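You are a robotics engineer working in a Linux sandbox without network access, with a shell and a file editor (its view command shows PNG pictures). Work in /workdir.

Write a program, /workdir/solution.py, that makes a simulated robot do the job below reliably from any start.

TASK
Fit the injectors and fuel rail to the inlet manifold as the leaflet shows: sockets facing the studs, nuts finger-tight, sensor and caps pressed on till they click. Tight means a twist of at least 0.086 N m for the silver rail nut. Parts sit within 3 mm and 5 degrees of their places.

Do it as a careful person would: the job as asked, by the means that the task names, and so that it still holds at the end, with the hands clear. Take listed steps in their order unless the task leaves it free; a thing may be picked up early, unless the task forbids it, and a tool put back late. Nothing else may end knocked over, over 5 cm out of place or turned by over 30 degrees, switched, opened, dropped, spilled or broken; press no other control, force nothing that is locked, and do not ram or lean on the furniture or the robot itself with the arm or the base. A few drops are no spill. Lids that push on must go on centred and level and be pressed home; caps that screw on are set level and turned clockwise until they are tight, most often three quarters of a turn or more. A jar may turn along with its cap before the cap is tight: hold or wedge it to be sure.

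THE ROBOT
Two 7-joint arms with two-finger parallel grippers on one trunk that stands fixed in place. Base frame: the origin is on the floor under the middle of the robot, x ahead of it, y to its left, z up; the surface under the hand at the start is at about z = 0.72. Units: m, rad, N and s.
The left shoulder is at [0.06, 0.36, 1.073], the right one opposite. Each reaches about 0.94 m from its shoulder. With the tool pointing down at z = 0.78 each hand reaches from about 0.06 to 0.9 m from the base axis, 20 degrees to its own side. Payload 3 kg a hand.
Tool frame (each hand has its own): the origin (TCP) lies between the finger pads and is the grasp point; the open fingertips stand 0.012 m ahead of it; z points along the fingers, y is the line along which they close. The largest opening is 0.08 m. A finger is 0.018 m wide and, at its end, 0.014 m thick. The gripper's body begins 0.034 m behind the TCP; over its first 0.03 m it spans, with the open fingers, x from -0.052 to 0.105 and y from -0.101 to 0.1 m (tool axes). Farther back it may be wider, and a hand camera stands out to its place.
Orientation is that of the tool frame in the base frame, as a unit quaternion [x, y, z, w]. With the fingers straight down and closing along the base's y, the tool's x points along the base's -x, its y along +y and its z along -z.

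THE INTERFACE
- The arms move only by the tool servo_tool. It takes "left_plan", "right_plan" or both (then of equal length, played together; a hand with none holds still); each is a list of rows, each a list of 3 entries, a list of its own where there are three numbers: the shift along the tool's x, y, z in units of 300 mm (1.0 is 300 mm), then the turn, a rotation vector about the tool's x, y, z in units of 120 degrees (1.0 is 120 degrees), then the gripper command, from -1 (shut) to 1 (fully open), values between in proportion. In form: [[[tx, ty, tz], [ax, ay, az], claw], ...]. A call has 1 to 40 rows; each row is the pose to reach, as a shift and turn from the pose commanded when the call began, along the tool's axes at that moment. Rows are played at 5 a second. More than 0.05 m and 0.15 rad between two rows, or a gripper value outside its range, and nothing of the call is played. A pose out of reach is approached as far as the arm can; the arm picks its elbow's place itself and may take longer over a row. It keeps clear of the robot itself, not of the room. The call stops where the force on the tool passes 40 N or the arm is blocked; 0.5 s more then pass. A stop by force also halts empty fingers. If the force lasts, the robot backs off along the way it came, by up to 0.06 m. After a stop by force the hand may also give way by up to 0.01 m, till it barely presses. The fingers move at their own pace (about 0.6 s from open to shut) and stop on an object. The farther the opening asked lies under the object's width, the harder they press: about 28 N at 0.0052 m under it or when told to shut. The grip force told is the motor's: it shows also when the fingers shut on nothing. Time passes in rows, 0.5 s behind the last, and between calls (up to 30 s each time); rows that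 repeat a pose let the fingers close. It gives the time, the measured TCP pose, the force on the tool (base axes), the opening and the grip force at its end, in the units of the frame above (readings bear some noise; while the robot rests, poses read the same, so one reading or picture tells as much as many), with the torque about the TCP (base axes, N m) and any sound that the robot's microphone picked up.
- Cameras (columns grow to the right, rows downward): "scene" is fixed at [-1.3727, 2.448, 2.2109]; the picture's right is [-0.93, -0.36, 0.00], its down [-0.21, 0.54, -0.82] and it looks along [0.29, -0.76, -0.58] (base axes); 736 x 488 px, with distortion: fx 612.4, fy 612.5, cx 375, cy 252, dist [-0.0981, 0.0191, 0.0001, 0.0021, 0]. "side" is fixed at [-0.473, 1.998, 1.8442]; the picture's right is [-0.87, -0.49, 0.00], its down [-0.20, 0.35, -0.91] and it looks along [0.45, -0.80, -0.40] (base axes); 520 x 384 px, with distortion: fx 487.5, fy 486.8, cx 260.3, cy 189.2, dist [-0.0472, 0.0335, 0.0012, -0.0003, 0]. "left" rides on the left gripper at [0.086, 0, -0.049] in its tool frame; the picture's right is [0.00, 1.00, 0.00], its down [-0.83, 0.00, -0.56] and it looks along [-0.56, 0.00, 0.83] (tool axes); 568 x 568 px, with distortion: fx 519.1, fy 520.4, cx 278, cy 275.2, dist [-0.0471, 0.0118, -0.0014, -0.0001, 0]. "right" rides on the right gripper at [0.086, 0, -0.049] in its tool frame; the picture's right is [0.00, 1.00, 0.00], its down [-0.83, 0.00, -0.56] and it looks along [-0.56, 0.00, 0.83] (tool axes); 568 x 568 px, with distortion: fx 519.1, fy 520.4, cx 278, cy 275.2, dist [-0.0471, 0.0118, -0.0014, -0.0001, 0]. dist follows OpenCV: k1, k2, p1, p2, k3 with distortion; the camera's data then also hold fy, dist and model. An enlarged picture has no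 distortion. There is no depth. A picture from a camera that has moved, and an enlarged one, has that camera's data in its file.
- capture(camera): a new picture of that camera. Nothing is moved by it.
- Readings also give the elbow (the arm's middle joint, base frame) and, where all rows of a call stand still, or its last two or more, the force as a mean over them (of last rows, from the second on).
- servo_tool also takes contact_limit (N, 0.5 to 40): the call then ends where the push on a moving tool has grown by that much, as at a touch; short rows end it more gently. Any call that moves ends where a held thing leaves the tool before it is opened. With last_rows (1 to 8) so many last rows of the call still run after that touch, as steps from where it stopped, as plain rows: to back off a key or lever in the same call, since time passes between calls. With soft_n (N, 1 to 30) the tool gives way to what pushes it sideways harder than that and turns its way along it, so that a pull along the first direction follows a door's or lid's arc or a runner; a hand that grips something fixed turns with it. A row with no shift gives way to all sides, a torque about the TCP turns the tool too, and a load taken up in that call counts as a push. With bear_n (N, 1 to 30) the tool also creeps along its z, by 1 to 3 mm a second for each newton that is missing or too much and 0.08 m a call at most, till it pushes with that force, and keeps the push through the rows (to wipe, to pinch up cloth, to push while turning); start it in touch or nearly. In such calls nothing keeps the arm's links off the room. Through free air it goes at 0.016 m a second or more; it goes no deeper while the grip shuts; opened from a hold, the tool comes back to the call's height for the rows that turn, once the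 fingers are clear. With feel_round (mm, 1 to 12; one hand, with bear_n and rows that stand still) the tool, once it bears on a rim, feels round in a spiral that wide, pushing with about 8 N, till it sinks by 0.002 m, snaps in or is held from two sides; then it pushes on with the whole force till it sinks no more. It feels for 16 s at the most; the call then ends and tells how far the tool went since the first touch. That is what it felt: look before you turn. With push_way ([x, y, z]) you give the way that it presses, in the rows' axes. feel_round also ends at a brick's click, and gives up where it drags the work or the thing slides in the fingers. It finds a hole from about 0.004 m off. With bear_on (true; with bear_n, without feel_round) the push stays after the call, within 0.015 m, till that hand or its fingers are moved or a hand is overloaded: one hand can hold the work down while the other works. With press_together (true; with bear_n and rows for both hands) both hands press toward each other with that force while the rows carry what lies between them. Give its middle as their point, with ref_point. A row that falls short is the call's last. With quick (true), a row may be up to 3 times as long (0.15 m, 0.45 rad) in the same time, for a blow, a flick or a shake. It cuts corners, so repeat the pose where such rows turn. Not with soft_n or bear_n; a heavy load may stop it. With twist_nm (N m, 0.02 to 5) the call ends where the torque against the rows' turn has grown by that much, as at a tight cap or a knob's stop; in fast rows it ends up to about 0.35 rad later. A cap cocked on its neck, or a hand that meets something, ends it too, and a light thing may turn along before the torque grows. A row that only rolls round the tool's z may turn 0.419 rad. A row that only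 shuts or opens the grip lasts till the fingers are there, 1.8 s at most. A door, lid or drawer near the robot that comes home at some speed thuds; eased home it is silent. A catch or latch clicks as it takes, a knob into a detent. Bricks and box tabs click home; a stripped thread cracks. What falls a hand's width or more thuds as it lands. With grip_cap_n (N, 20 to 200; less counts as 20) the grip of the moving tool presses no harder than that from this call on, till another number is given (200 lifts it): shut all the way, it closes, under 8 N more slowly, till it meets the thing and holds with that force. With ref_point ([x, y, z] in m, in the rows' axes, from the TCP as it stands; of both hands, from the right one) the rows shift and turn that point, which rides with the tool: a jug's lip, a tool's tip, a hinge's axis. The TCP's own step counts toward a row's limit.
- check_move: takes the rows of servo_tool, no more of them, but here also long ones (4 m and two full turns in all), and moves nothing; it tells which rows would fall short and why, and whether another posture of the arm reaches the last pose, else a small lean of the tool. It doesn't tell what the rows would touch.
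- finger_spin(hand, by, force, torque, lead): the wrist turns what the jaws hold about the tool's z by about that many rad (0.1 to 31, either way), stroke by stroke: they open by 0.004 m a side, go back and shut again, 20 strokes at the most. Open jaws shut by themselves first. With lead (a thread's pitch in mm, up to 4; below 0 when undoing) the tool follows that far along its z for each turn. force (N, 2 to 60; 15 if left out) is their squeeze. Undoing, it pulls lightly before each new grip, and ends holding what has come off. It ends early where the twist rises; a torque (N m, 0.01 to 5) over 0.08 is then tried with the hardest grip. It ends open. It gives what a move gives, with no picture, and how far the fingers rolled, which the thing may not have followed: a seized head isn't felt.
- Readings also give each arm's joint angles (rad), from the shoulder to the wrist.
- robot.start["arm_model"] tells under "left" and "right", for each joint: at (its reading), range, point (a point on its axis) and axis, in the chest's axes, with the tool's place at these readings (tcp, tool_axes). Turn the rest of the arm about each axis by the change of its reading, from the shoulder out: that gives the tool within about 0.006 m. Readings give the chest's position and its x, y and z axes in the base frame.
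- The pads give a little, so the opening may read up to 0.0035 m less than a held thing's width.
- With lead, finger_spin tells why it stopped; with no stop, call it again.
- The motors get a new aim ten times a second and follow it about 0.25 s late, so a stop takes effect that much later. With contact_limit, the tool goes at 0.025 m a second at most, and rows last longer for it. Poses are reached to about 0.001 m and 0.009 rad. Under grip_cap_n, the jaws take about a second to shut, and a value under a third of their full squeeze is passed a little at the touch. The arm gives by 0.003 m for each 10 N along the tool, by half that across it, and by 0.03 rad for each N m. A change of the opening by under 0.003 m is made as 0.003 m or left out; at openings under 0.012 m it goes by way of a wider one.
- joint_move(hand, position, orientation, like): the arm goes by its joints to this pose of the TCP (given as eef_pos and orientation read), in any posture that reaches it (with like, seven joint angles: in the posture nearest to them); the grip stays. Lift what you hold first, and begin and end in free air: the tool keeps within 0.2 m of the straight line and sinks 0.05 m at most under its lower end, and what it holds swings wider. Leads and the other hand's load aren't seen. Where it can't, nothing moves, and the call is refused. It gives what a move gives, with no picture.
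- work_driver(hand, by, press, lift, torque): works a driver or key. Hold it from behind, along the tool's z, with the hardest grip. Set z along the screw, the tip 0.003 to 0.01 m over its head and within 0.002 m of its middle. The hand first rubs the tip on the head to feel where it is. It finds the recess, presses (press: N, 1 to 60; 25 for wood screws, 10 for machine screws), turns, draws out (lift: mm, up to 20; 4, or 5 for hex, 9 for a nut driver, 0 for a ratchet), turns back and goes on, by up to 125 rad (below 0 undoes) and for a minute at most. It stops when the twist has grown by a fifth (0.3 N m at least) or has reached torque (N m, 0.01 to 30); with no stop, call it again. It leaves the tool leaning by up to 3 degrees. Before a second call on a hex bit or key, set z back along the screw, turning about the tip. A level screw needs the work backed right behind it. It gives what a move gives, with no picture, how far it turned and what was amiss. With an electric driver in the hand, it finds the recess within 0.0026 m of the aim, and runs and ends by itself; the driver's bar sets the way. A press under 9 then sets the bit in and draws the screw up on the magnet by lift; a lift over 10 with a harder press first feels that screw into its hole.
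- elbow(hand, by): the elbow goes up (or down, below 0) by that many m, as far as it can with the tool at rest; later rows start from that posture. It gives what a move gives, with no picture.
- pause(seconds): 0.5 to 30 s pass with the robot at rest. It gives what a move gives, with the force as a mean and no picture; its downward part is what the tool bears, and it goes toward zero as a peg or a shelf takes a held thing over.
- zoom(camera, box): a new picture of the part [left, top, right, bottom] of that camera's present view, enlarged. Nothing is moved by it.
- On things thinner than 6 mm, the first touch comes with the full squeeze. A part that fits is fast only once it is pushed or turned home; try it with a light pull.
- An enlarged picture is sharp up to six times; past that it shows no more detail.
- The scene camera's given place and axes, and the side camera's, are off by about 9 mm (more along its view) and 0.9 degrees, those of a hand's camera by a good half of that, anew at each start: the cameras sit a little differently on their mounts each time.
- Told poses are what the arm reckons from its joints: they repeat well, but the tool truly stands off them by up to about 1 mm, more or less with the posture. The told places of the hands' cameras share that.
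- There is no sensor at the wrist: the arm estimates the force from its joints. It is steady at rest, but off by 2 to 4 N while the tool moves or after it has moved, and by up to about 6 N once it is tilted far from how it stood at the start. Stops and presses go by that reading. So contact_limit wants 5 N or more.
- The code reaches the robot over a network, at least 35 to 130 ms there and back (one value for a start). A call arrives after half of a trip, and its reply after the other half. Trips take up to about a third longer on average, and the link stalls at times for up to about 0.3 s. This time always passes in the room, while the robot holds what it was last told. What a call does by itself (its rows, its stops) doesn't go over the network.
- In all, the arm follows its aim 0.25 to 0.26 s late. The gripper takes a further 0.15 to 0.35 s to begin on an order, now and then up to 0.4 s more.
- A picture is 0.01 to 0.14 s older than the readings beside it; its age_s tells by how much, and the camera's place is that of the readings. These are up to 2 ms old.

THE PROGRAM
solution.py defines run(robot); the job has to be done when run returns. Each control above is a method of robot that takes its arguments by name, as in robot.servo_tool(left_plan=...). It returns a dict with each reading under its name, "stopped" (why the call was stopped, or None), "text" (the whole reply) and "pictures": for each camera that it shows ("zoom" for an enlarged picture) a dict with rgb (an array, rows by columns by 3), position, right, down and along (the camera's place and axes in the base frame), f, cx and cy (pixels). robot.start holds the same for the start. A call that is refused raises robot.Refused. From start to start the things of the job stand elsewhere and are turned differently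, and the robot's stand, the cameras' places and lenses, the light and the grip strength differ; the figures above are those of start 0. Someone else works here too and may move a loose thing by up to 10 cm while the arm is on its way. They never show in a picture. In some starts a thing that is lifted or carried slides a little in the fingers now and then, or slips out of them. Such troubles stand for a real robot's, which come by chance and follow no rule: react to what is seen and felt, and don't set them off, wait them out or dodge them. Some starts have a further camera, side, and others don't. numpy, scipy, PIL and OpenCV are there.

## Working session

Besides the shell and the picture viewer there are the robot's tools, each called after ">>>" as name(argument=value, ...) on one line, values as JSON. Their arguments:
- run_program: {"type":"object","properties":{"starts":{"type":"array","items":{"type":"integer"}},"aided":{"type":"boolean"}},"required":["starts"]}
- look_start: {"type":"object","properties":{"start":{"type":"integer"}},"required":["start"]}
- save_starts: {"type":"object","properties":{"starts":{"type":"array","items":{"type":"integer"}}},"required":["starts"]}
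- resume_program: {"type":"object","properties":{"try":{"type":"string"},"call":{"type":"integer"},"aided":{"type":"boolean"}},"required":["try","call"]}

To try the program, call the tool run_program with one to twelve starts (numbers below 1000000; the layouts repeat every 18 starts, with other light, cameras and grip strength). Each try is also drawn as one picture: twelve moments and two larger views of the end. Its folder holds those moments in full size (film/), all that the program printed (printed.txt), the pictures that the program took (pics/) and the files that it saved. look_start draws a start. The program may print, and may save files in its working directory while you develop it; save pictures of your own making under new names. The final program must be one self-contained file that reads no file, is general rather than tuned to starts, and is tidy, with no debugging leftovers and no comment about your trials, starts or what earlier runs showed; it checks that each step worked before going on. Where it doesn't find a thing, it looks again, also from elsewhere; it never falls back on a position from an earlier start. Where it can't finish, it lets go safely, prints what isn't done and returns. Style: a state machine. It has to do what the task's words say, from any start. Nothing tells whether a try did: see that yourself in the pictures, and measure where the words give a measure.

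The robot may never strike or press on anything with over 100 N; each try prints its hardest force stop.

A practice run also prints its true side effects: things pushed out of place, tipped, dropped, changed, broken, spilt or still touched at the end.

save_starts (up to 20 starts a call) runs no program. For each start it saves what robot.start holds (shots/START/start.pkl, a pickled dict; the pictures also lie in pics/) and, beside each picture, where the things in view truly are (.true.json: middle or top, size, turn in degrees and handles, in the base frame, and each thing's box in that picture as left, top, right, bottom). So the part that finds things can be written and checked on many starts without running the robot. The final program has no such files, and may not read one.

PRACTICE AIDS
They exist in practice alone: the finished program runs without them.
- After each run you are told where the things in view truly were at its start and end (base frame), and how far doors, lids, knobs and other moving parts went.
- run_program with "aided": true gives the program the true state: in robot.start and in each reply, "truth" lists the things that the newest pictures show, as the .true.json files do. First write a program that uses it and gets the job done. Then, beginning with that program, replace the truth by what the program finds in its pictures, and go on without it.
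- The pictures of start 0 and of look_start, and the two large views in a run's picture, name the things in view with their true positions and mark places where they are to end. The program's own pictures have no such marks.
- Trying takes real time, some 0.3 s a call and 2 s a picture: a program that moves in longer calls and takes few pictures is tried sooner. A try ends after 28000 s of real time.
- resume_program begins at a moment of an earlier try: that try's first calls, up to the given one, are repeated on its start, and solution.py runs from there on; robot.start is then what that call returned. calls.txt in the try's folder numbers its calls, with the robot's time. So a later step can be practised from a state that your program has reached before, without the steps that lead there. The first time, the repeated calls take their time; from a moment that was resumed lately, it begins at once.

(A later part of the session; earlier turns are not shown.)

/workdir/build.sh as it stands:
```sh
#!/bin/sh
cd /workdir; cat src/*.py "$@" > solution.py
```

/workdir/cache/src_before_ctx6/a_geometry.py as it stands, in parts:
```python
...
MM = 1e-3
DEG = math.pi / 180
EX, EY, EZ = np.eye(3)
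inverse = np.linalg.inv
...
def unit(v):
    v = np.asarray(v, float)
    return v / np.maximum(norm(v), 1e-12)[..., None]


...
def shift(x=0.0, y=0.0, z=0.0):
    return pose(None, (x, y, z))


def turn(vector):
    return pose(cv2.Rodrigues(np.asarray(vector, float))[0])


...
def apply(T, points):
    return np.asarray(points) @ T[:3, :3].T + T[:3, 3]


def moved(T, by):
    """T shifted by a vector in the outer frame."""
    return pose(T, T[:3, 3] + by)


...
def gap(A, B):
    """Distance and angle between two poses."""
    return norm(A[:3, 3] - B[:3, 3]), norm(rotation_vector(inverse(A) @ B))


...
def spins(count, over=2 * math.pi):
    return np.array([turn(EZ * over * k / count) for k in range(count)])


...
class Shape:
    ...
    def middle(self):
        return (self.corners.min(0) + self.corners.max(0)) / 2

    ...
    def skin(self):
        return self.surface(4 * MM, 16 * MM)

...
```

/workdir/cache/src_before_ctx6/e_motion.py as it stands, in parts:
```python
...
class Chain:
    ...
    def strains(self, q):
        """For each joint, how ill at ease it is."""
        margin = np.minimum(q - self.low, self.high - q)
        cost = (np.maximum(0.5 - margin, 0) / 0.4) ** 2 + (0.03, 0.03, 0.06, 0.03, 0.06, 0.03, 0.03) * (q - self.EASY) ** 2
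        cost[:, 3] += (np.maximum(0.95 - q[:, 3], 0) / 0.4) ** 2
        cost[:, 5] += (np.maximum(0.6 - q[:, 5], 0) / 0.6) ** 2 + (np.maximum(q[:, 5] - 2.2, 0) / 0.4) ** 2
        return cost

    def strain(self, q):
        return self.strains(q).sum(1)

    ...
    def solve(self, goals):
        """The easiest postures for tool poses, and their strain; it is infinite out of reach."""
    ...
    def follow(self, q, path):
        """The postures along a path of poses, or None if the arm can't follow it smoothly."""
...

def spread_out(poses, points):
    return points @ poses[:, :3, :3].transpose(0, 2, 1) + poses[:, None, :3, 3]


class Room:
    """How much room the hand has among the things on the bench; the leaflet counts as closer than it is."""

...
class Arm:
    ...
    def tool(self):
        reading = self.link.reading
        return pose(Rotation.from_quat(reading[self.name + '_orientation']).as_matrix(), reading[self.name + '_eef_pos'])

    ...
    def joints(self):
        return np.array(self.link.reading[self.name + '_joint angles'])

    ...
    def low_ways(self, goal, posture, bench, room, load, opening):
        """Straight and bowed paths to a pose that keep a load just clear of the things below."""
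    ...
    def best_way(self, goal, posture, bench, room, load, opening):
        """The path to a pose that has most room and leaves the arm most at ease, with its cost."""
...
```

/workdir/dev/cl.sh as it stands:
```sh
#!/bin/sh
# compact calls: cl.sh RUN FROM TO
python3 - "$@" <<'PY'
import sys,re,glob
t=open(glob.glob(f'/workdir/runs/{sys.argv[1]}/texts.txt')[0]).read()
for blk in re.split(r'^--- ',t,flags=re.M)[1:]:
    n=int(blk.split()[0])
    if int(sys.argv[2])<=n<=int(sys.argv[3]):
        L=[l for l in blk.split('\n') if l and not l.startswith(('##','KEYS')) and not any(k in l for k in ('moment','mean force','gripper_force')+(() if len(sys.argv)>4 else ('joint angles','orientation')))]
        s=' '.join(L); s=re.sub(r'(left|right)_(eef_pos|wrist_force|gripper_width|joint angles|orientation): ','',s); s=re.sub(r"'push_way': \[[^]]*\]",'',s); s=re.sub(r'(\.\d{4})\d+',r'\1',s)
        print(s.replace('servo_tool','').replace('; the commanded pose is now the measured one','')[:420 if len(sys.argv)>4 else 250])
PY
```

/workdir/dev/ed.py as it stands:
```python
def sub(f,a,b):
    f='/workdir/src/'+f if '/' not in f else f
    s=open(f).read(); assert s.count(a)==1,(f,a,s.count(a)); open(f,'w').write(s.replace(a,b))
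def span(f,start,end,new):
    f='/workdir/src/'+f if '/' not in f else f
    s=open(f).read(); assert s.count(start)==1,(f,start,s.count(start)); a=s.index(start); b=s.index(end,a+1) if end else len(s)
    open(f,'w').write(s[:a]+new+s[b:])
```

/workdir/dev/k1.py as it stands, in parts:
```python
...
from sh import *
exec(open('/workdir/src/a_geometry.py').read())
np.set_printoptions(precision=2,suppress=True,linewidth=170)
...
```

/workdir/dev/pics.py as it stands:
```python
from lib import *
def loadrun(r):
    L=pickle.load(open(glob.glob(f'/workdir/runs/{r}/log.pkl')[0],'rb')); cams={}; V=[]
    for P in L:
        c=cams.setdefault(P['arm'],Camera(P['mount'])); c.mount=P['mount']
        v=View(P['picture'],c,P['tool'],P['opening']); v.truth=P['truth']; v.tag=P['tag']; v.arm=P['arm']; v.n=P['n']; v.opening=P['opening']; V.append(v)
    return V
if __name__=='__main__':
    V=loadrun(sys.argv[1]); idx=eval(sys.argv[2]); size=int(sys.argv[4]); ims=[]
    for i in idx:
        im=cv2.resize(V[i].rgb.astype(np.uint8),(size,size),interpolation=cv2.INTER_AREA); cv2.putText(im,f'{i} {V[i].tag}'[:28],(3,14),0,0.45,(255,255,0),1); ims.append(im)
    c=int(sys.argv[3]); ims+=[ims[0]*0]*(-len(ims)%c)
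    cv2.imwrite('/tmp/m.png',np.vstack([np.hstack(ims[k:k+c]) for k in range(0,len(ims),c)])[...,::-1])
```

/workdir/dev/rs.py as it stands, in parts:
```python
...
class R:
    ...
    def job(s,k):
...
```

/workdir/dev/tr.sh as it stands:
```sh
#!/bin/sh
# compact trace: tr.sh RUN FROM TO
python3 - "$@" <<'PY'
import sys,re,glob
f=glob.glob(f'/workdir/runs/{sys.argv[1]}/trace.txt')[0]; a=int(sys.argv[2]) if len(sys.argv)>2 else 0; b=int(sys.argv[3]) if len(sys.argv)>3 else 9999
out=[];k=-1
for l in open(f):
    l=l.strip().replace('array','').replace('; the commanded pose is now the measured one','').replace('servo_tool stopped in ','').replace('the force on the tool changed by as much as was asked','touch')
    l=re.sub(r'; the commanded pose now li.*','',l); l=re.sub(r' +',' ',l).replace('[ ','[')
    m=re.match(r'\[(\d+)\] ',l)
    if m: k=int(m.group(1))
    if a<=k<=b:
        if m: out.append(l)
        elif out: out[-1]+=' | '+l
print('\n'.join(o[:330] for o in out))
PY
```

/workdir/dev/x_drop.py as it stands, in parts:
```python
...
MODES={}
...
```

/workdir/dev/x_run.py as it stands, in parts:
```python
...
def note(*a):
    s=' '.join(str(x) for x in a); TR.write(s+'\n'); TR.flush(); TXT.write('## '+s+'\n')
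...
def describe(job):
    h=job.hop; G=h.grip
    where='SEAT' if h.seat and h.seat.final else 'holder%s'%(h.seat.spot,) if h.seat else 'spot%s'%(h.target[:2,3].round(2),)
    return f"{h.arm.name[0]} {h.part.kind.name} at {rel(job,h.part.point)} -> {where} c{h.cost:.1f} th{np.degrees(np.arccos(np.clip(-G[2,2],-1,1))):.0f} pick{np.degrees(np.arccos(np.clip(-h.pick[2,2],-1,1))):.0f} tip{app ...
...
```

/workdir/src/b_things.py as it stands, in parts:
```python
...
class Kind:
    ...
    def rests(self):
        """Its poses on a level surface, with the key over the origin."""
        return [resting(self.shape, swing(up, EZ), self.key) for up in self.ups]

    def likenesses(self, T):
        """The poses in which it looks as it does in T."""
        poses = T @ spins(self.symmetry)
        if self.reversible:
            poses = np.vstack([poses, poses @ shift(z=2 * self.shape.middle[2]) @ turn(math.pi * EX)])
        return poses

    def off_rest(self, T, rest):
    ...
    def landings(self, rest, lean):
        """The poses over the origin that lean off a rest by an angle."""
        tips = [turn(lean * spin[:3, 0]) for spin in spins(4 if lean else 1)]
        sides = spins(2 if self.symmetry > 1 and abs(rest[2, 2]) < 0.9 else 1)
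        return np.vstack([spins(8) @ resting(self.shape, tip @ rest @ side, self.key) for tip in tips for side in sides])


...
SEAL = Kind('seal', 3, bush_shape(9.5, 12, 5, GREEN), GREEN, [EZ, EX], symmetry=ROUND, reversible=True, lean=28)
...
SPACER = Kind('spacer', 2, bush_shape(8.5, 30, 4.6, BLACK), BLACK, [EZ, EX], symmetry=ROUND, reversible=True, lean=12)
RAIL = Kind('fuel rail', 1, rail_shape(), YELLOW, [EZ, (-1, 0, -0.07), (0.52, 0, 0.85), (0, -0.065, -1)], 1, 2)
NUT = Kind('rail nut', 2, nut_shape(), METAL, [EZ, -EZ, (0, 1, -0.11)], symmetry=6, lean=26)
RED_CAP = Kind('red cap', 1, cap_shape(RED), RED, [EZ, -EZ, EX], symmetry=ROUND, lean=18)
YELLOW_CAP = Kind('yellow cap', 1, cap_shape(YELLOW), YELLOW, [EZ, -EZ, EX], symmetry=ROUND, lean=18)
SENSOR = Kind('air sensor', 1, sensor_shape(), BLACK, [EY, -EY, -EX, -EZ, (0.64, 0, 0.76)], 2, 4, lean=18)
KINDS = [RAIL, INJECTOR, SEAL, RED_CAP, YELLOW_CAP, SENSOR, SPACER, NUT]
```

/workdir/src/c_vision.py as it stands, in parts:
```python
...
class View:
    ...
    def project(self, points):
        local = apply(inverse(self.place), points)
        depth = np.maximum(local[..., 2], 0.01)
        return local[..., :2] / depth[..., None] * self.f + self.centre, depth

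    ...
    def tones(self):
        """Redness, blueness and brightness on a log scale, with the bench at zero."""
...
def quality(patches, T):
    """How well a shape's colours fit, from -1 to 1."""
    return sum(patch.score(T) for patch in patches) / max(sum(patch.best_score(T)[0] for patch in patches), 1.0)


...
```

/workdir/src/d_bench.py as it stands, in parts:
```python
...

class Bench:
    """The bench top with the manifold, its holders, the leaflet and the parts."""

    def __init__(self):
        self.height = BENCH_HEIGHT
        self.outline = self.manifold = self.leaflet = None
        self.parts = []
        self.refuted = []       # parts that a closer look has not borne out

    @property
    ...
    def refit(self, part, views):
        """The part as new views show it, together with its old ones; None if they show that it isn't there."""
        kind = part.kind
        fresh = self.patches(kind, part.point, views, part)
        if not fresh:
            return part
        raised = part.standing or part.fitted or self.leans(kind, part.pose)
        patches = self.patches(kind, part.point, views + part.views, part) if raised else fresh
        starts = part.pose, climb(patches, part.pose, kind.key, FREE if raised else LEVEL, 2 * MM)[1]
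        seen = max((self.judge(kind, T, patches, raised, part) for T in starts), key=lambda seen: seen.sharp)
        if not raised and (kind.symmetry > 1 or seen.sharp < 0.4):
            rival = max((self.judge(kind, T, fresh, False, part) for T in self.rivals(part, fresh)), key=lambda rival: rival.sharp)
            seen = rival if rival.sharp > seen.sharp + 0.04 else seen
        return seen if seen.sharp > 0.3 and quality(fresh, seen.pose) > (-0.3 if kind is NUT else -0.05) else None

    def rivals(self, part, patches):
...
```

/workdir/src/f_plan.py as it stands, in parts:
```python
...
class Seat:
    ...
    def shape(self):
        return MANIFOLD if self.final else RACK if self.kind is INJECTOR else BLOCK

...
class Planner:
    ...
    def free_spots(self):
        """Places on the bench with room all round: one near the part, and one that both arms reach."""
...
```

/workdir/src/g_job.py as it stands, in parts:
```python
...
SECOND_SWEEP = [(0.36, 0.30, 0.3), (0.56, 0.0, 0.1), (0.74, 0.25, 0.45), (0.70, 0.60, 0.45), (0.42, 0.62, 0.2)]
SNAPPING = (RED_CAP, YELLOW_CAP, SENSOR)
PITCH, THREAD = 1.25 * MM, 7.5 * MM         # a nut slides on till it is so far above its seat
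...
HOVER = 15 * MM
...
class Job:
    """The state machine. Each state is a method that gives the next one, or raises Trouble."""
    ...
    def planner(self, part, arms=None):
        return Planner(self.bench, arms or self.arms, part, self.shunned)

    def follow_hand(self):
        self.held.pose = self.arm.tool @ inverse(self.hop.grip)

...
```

```bash
cd /workdir; cat > /tmp/e.py <<'E'
from ed import *
sub('d_bench.py',"""        return seen if seen.sharp > 0.3 and quality(fresh, seen.pose) > (-0.3 if kind is NUT else -0.05) else None
""","""        if kind in CAPS and is_reversed(kind, seen.pose, [patch.view for patch in fresh]):
            seen.pose = kind.reversed(seen.pose)
        faintest, palest = (0.25, -0.3) if kind is NUT else (0.3, -0.05)        # a nut mirrors the bench
        return seen if seen.sharp > faintest and quality(fresh, seen.pose) > palest else None
""")
sub('d_bench.py',"""class Bench:
""","""def is_reversed(cap, T, views):
    \"\"\"Whether the end of a cap that faces a camera has a hole where it should be plain, or the other way round.\"\"\"
    facings = [unit(view.eye - apply(T, cap.key)) @ T[:3, 2] for view in views]
    facing, view = max(zip(facings, views), key=lambda entry: abs(entry[0]))
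    end = spread_out(spins(12), np.outer((1, 2.5, 4, 5), EX) * MM) + 2 * cap.key * (facing > 0)
    brightness = cv2.remap(view.tones[..., 2], view.project(apply(T, end))[0].astype(np.float32), None, cv2.INTER_LINEAR)
    return abs(facing) > 0.45 and (brightness.std() < 0.2) != (facing > 0)


class Bench:
""")
sub('e_motion.py',"""def spread_out(poses, points):
    return points @ poses[:, :3, :3].transpose(0, 2, 1) + poses[:, None, :3, 3]


""","")
sub('a_geometry.py',"""def moved(T, by):""","""def spread_out(poses, points):
    \"\"\"The points as each of many poses places them.\"\"\"
    return points @ poses[:, :3, :3].transpose(0, 2, 1) + poses[:, None, :3, 3]


def moved(T, by):""")
sub('b_things.py',"""        poses = T @ spins(self.symmetry)
        if self.reversible:
            poses = np.vstack([poses, poses @ shift(z=2 * self.shape.middle[2]) @ turn(math.pi * EX)])
        return poses
""","""        poses = T @ spins(self.symmetry)
        return np.vstack([poses, self.reversed(poses)]) if self.reversible else poses
""")
sub('b_things.py',"""    def likenesses(self, T):""","""    def reversed(self, T):
        \"\"\"A pose turned end for end.\"\"\"
        return T @ shift(z=2 * self.shape.middle[2]) @ turn(math.pi * EX)

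    def likenesses(self, T):""")
sub('b_things.py',"KINDS = [RAIL,","CAPS = (RED_CAP, YELLOW_CAP)\nKINDS = [RAIL,")
sub('g_job.py',"SNAPPING = (RED_CAP, YELLOW_CAP, SENSOR)","SNAPPING = (*CAPS, SENSOR)")
E
./py /tmp/e.py; cd dev;  python3 t_refit.py 019_start1 018_start2 018_start5 018_start6 018_start9 018_start11 018_start15 017_start37 017_start39 017_start40 017_start46 2>&1 | grep -v "seal.*tilt 90 90 $"; cd ..; dev/tr.sh 019_start8 | grep -n "free way" | head -3; dev/tr.sh 019_start4 | grep -n "free way" | head; dev/tr.sh 019_start0 | grep -B4 -A6 "near_seat 3 inj" | cut -c1-300 | head -40
```

```text
019_start1 168 red cap 0.3s sharp 0.51 [-0.2 -0.1  0.5] tilt 86 90 
019_start1 171 red cap 0.3s sharp 0.58 [-0.6 -0.1  0.8] tilt 91 90 
019_start1 177 red cap 0.4s sharp 0.56 [-0.7 -0.1  0.3] tilt 90 90 
019_start1 190 yellow cap 0.4s sharp 0.55 [-0.8  0.9  0.3] tilt 180 180 
019_start1 206 yellow cap 0.4s sharp 0.57 [ 0.5 -0.4  0.4] tilt 180 180 
019_start1 222 yellow cap 0.4s sharp 0.57 [-0.5  0.4  0.4] tilt 180 180 
019_start1 238 yellow cap 0.4s sharp 0.58 [-0.3 -0.6  0.4] tilt 180 180 
019_start1 254 yellow cap 0.3s sharp 0.43 [ 0.2 -0.5  0.3] tilt 180 180 
018_start2 72 spacer 0.3s sharp 0.70 [ 1.8  0.6 -0. ] tilt 0 0 
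018_start6 72 spacer None ('rail spacer', array([51., 62., -0.]), 0)
018_start6 127 yellow cap 0.3s sharp 0.66 [1.6 0.  0.1] tilt 0 0 
018_start9 10 seal 0.3s sharp 0.64 [-0.   0.9  0.7] tilt 9 9 
018_start11 126 red cap 0.3s sharp 0.60 [0.8 1.4 0.2] tilt 0 0 
018_start15 10 seal 0.3s sharp 0.86 [1.1 1.2 0.4] tilt 0 0 
018_start15 76 spacer 0.3s sharp 0.74 [ 1.5 -0.3 -0.4] tilt 0 0 
018_start15 108 red cap None ('red valve cap', array([-29.,  52.,   0.]), 0)
017_start39 17 seal 0.3s sharp 0.84 [ 1.3  1.  -0.6] tilt 0 0 
195:[194] t1182 c484 p107 approach | TROUBLE there is no free way
198:[197] t1191 c487 p108 approach | TROUBLE there is no free way
241:[240] t1833 c878 p291 approach | TROUBLE there is no free way
244:[243] t1842 c882 p292 approach | TROUBLE there is no free way
247:[246] t1850 c886 p293 approach | TROUBLE there is no free way
[75] t382 c193 p44 pick
[76] t390 c198 p44 carry | in_hand truth-guess [-1.3 -0.6 0.9] truth-fit [-0.4 -0.2 0.4] tilt 1 fit 1 yaw -90.0 | slide [-0.9 0. 0.5] [-0.8 0.1 -0. ] drift [-0.4 -0.1 0.3] open 16.0
[77] t396 c200 p45 insert | 202 row 10 (left hand): touch; the commanded pose now l | left 0.5
[78] t400 c202 p45 release
[79] t404 c205 p45 check | near_seat 1 injector (([0.1, 0.2, -0.1]), ([0. , -0.2, -8.1])) | near_seat 3 injector (([-0.2, 0.4, 0.2]), ([0.2, 0. , -8. ]))
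[80] t411 c210 p48 choose | l injector at [-1 78 98] -> SEAT c0.8 th12 pick12 tip53 w17+14
[81] t411 c210 p48 approach | refit (([-0. , -0.1, 0.2]), '0 deg', 'sharp 0.49') | l injector at [-1 78 98] -> SEAT c0.6 th12 pick12 tip53 w17+14
[82] t414 c212 p49 pick
[83] t423 c217 p49 carry | in_hand truth-guess [0.3 -0.9 -0.8] truth-fit [0.2 -0.5 -0.4] tilt 1 fit 1 yaw -91.0 | slide [0.3 -0. -0.4] [-0.9 -0.1 -1.1] drift [-0.3 -0.1 0.3] open 16.0
[84] t424 c219 p50 insert | left 0.5
[85] t429 c221 p50 release
```

```bash
cd /workdir; dev/tr.sh 019_start8 190 203 | cut -c1-250; dev/cl.sh 019_start8 482 492 x | cut -c1-330; dev/tr.sh 019_start4 238 244 | cut -c1-250
```

```text
[190] t1172 c477 p106 insert | 479 row 6 (left hand): touch | 480 servo_tool ['heard: snap'] | left 0.1
[191] t1178 c480 p106 release
[192] t1182 c483 p106 check | near_seat 1 yellow cap (([0.4, -0.2, -0.2]), ([-0.1, 0.8, -0. ]))
[193] t1182 c484 p107 choose | l air sensor at [-166 316 11] -> holder(35, 405) c10.1 th63 pick27 tip24 w38+14
[194] t1182 c484 p107 approach | TROUBLE there is no free way
[195] t1191 c486 p107 recover
[196] t1191 c487 p108 choose | l air sensor at [-166 316 11] -> holder(35, 405) c12.6 th63 pick27 tip24 w38+14 | cpu 6.1
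[197] t1191 c487 p108 approach | TROUBLE there is no free way
[198] t1200 c489 p108 recover
[199] t1200 c490 p109 choose | l air sensor at [-166 316 11] -> spot[0.48 0.37] c13.5 th120 pick30 tip27 w38+14 | cpu 6.9
[200] t1200 c490 p109 approach | refit (([0.3, -0.4, -0.1]), '1 deg', 'sharp 0.64') | l air sensor at [-166 316 11] -> spot[0.48 0.37] c1.4 th120 pick30 tip27 w38+14
[201] t1210 c492 p110 pick
[202] t1219 c497 p110 carry | DROP at [-105 309 34] [0.47 0.39 0.75] | TROUBLE test: the held thing left the tool
[203] t1224 c500 p110 recover
482 release  {'left_plan': 2} t: 1181.2 [0.655, 0.0192, 0.8183] [0.131, 0.987, 0.008, -0.089] [0.5, 0.4, -1.5] 0.0216 [0.253, 0.866, 0.332, 1.443, -0.234, 1.051, 0.367]
483 release  {'left_plan': 3} t: 1182.4 [0.6631, 0.0167, 0.8629] [0.131, 0.987, 0.012, -0.089] [-0.8, 1.4, -1.6] 0.0216 [0.257, 0.82, 0.337, 1.395, -0.22, 1.143, 0.361]
484 check zoom {'camera': 'left', 'box': [136.6735, 174.9350, 444.0574, 482.3189]} 1.82 times; it has an f, cx and cy of its own
485 approach  {'left_plan': 6} t: 1187.6 [0.6202, 0.0177, 0.9999] [0.131, 0.987, 0.012, -0.089] [-0.9, -1.2, -2.8] 0.0216 [0.229, 0.529, 0.386, 1.52, -0.141, 1.302, 0.368]
486 approach joint_move {'hand': 'left', 'position': [0.4199, 0.4209, 0.9997], 'like': [-0.3177, -0.5186, 0.0065, 2.8284, 0.6560, 0.7979, -1.7295], 'orientation': [0.4484, 0.8628, -0.1076, 0.2071]} t: 1191.2 [0.4201, 0.4207, 0.9995] [0.449, 0.862, -0.108, 0.209] [-1.7, 0.9, 1.0] 0.0216 [-0.328, -0.518, 0.016, 2.829, 0.667, 0.799
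487 recover zoom {'camera': 'left', 'box': [0, 0, 568, 568]} 0.97 times; it has an f, cx and cy of its own
488 approach  {'left_plan': 3} t: 1199.6 [0.42, 0.421, 1.0002] [0.449, 0.862, -0.107, 0.208] [-2.4, 3.0, 0.8] 0.0216 [-0.33, -0.52, 0.017, 2.827, 0.663, 0.801, -1.737]
489 approach joint_move {'hand': 'left', 'position': [0.4199, 0.4209, 0.9997], 'like': [-0.3177, -0.5186, 0.0065, 2.8284, 0.6560, 0.7979, -1.7295], 'orientation': [0.4484, 0.8628, -0.1076, 0.2071]} t: 1200.4 [0.4199, 0.4209, 0.9998] [0.449, 0.862, -0.108, 0.208] [-2.0, 3.0, 0.4] 0.0216 [-0.328, -0.518, 0.016, 2.829, 0.665, 0.801
490 recover zoom {'camera': 'left', 'box': [0, 0, 568, 568]} 0.97 times; it has an f, cx and cy of its own
491 approach  {'left_plan': 9} t: 1210.4 [0.4233, 0.3674, 0.7897] [0.446, 0.857, 0.119, -0.231] [-1.3, -1.6, -2.5] 0.0515 [-0.468, 0.339, 0.536, 2.536, -0.792, 0.859, -0.194]
492 approach zoom {'camera': 'left', 'box': [116.7288, 186.7119, 454.5056, 524.4887]} 1.65 times; it has an f, cx and cy of its own
[238] t1724 c830 p270 search | missing {'rail nut': 1} | cpu 20.9
[239] t1833 c878 p291 choose | l rail nut at [-338 427 7] -> SEAT c5.2 th0 pick0 tip3 w13+14
[240] t1833 c878 p291 approach | TROUBLE there is no free way
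[241] t1842 c881 p291 recover
[242] t1842 c882 p292 choose | l rail nut at [-338 427 7] -> SEAT c5.3 th0 pick0 tip3 w13+14
[243] t1842 c882 p292 approach | TROUBLE there is no free way
[244] t1850 c885 p292 recover
```

```bash
cd /workdir; cat dev/t_carry.py | head -30; cat > /tmp/a.py <<'E'
from rs import *
for run,k in (('019_start1',186),('019_start1',192)):
    r=R(run); job=r.job(k); arm=job.arm; hop=job.hop; part=job.held; B=job.bench; job.follow_hand()
    goal=moved(hop.target@hop.grip,(hop.seat.way*MM+HOVER)*EZ); room=Room(B,part); load=apply(inverse(arm.tool)@part.pose,part.kind.shape.skin[::3])
    (q,),(s,)=arm.chain.solve(goal[None]); print(arm.joints,arm.chain.strain(arm.joints[None]),q,s,gap(arm.tool,goal),arm.chain.solve(arm.tool[None]))
    reached,berth,path=arm.best_way(q and goal if False else goal,q,B,room,load,arm.opening); print(reached,berth,path and max(T[2,3] for T in path))
    for p in list(arm.low_ways(goal,q,B,room,load,arm.opening))[:4]:
        ps=arm.chain.follow(arm.joints,p); print(arm.berth(p,room,load,arm.opening),None if ps is None else (ps[-1],arm.chain.strain(ps[-1:])))
E
./py /tmp/a.py; grep -l "carry joint_move" runs/01[789]*/texts.txt | wc -l; grep -c "carry joint_move" runs/01[789]*/texts.txt | grep -v ":0"
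```

```text
from rs import *
from top import top,save
ims=[]
for run,ks in eval(sys.argv[1]):
    r=R(run)
    for k in ks or [k for k,s in enumerate(r.S) if s['state']=='carry']:
        job=r.job(k); hop,arm,B=job.hop,job.arm,job.bench; job.follow_hand(); part=job.held
        goal=moved(hop.target@hop.grip,((hop.seat.way*MM if hop.seat else 0)+HOVER)*EZ); room=Room(B,part); load=apply(inverse(arm.tool)@part.pose,part.kind.shape.skin[::3])
        (q,),(s0,)=arm.chain.solve(goal[None]); t=time.time()
        st,berth,path=arm.best_way(goal,q,B,room,load,arm.opening); t=time.time()-t
        lw=Arm.low_ways; Arm.low_ways=lambda *a:[]; st2,b2,old=arm.best_way(goal,q,B,room,load,arm.opening); Arm.low_ways=lw
        f=lambda p:'none' if p is None else 'n%d hz%.1f top%.0f'%(len(p),B.hazard(spread_out(np.array(p),load).mean(1)).sum(),(spread_out(np.array(p),load).mean(1)[:,2].max()-B.height)*1e3)
        print(run[-2:],k,part.kind.name[:6],'%.1fs'%t,'new',f(path),'b%.0f s%.1f'%(berth*1e3,st-s0),'| old',f(old),'b%.0f s%.1f'%(b2*1e3,st2-s0))
[ 2.16 -0.89 -2.25  1.97 -0.86  0.98  0.49] [0.53] [0.36 0.71 0.06 1.62 0.11 0.98 0.6 ] 0.0271963724931273 (np.float64(0.35869750643782367), np.float64(0.18825684506885315)) (array([[-0.11,  0.59, -0.02,  2.02, -0.  ,  0.73, -0.05]]), array([0.01]))
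inf 0 None
0.018 None
0.018 None
0.018 None
0.018 None
[ 2.03 -0.89 -2.26  1.96 -0.87  0.99  0.36] [0.52] [0.36 0.7  0.06 1.63 0.11 0.98 0.6 ] 0.02712308241842788 (np.float64(0.4412613333378764), np.float64(0.16964131398108373)) (array([[-0.24,  0.59, -0.04,  2.02, -0.02,  0.74, -0.16]]), array([0.01]))
1.8416661098928213 0.018 0.8602000000000001
0.018 (array([ 2.8 , -1.02, -2.18,  1.59, -0.73,  1.14,  1.07]), array([1.84]))
0.018 None
0.018 (array([ 2.8 , -1.02, -2.18,  1.59, -0.73,  1.15,  1.07]), array([1.84]))
0.018 None
8
runs/017_start39/texts.txt:1
runs/017_start43/texts.txt:1
runs/017_start46/texts.txt:1
runs/017_start49/texts.txt:1
runs/018_start11/texts.txt:1
runs/018_start9/texts.txt:2
runs/019_start1/texts.txt:4
runs/019_start4/texts.txt:2
```

```bash
cd /workdir; cat > /tmp/a.py <<'E'
from rs import *
import re
for f in sorted(glob.glob('/workdir/runs/01[789]*/texts.txt')):
    ns=[int(m) for m in re.findall(r'^--- (\d+) carry joint_move',open(f).read(),flags=re.M)]
    if not ns: continue
    run=f.split('/')[-2]; r=R(run)
    for n in ns[:2]:
        k=max(i for i,S in enumerate(r.S) if S['call']<n); job=r.job(k); arm=job.arm; hop=job.hop; part=job.held; B=job.bench; job.follow_hand()
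        goal=moved(hop.target@hop.grip,((hop.seat.way*MM if hop.seat else 0)+HOVER)*EZ); room=Room(B,part); load=apply(inverse(arm.tool)@part.pose,part.kind.shape.skin[::3])
        (q,),(s,)=arm.chain.solve(goal[None]); reached,berth,path=arm.best_way(goal,q,B,room,load,arm.opening)
        print(run,k,part.kind.name,arm.joints,'planned',arm.chain.solve(arm.tool[None])[0][0],'goal',q,'%.1f reached %.1f'%(s,reached))
E
./py /tmp/a.py
```

```text
017_start39 130 air sensor [0.07 0.46 0.07 2.29 0.3  0.59 0.58] planned [0.08 0.46 0.06 2.29 0.31 0.59 0.57] goal [0.71 0.93 0.11 1.51 0.26 0.72 1.37] 0.1 reached 0.1
017_start43 34 injector [ 1.26  0.59 -0.27  2.2   0.2   0.21  0.8 ] planned [ 0.99  0.57 -0.06  2.19 -0.28  0.22  1.15] goal [-0.27  0.62  0.31  2.28  2.59  1.07 -0.01] 0.8 reached 1.0
017_start46 86 spacer [ 2.17 -0.86 -2.07  2.28 -0.99  0.93  0.81] planned [0.15 0.4  0.03 2.36 0.04 0.59 0.12] goal [0.61 0.54 0.1  1.69 0.09 1.08 0.65] 0.0 reached inf
017_start49 32 injector [ 0.98  0.74 -0.04  1.79 -0.4   0.64  1.77] planned [ 1.24  0.77 -0.31  1.81 -0.09  0.6   1.58] goal [ 1.54  0.57 -0.61  2.49  0.26  0.28  1.58] 0.5 reached inf
018_start11 114 rail nut [ 1.11  0.76 -0.24  1.87 -0.55  0.3   1.4 ] planned [ 0.96  0.75 -0.08  1.84 -0.78  0.36  1.54] goal [ 1.72  0.81 -0.76  2.25  0.32  0.4   1.58] 0.3 reached inf
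018_start9 42 injector [-1.45 -0.69  2.41  2.31  1.15  0.33 -0.7 ] planned [ 0.86  0.47 -0.1   2.41 -0.36  0.1   0.41] goal [ 1.15  1.25 -0.35  1.09 -1.2   1.22 -0.89] 0.2 reached 1.5
018_start9 103 fuel rail [-0.47  0.75  0.21  1.76 -0.24  0.65  0.07] planned [-0.25  0.73 -0.02  1.77  0.02  0.64 -0.09] goal [ 1.01  0.57 -0.59  1.86  0.42  0.84  1.78] 0.4 reached inf
019_start1 192 yellow cap [ 2.03 -0.89 -2.26  1.96 -0.87  0.99  0.36] planned [-0.24  0.59 -0.04  2.02 -0.02  0.74 -0.16] goal [0.36 0.7  0.06 1.63 0.11 0.98 0.6 ] 0.0 reached 1.8
019_start1 192 yellow cap [ 2.03 -0.89 -2.26  1.96 -0.87  0.99  0.36] planned [-0.24  0.59 -0.04  2.02 -0.02  0.74 -0.16] goal [0.36 0.7  0.06 1.63 0.11 0.98 0.6 ] 0.0 reached 1.8
019_start4 18 seal [-1.52  1.34  1.29  2.24 -1.56  1.22 -3.14] planned [ 0.64  0.63 -0.72  2.3   0.87  0.52  1.68] goal [ 1.07  0.61 -0.6   2.08  0.59  0.62  1.64] 0.2 reached 1.5
019_start4 89 injector [-1.85  0.8   1.15  2.78 -1.34  0.65 -0.94] planned [-0.15  0.18  0.02  2.86  0.74  0.24 -2.37] goal [ 0.34  0.55 -0.29  2.42 -2.52  1.15  0.01] 0.5 reached 1.6
```

```bash
cd /workdir; cat > /tmp/e.py <<'E'
from ed import *
sub('e_motion.py',"""        cost[:, 3] += (np.maximum(0.95""","""        cost[:, 2] += (np.maximum(np.abs(q[:, 2]) - 1.6, 0) / 0.5) ** 2
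        cost[:, 3] += (np.maximum(0.95""")
E
./py /tmp/e.py; cat /tmp/modes.py; cat dev/modes.py; python3 dev/modes.py "{1:'natural',3:'tumble',4:'tumble',10:'tumble',13:'any'}" > /tmp/modes2.py; cat /tmp/modes2.py
```

```text
MODES.update({(408, 49, 1105): 'natural', (472, 272, 1046): 'natural', (507, 150, 1136): 'natural', (468, 402, 1130): 'tumble', (548, 239, 1105): 'tumble', (452, 300, 1040): 'tumble'})
import sys,pickle,numpy as np
M=eval(sys.argv[1]); out={}
for n,m in M.items():
    s=pickle.load(open(f'/workdir/shots/{n}/start.pkl','rb')); out[tuple(int(v) for v in (np.array(s['left_eef_pos'])*1e3).round())]=m
print(f'MODES.update({out})')
MODES.update({(408, 49, 1105): 'natural', (472, 272, 1046): 'tumble', (468, 402, 1130): 'tumble', (548, 239, 1105): 'tumble', (452, 300, 1040): 'any'})
```

```bash
cd /workdir; cat >> dev/x_drop.py <<'E'
_SETUP0=SETUP
def SETUP(job):
    _SETUP0(job)
    mode=MODES.get(tuple((np.array(job.link.reading['left_eef_pos'])*1e3).round().astype(int)))
    if mode!='flip': return
    todo={SEAL:[[1],[1]],NUT:[[2,1],[2]],RED_CAP:[[2,1]],YELLOW_CAP:[[2]],SENSOR:[[3]],SPACER:[[1]]}; _choose=Job.choose; cur={}
    def choose(self):
        nxt=_choose(self)
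        if nxt is None or nxt.__name__!='approach': return nxt
        part=self.hop.part; kind=part.kind
        if part not in cur and todo.get(kind): cur[part]=todo[kind].pop(0)
        while cur.get(part):
            rest=kind.rests[cur[part].pop(0)]; P=self.planner(part)
            hops=P.hops(part.pose,False,shift(*P.free_spots()[0])@kind.landings(rest,(kind.lean or 12)*DEG),None,40)
            if hops: self.hop=hops[0]; note('     FLIP',describe(self)); break
            note('     FLIP impossible')
        return nxt
    choose.__name__='choose'; Job.choose=choose
E
python3 dev/modes.py "{1:'natural',3:'flip',4:'tumble',10:'flip',13:'any'}" > /tmp/modes.py; ./build.sh dev/x_run.py dev/x_drop.py /tmp/modes.py; python3 -c "import solution"
```

```text
(no output)
```

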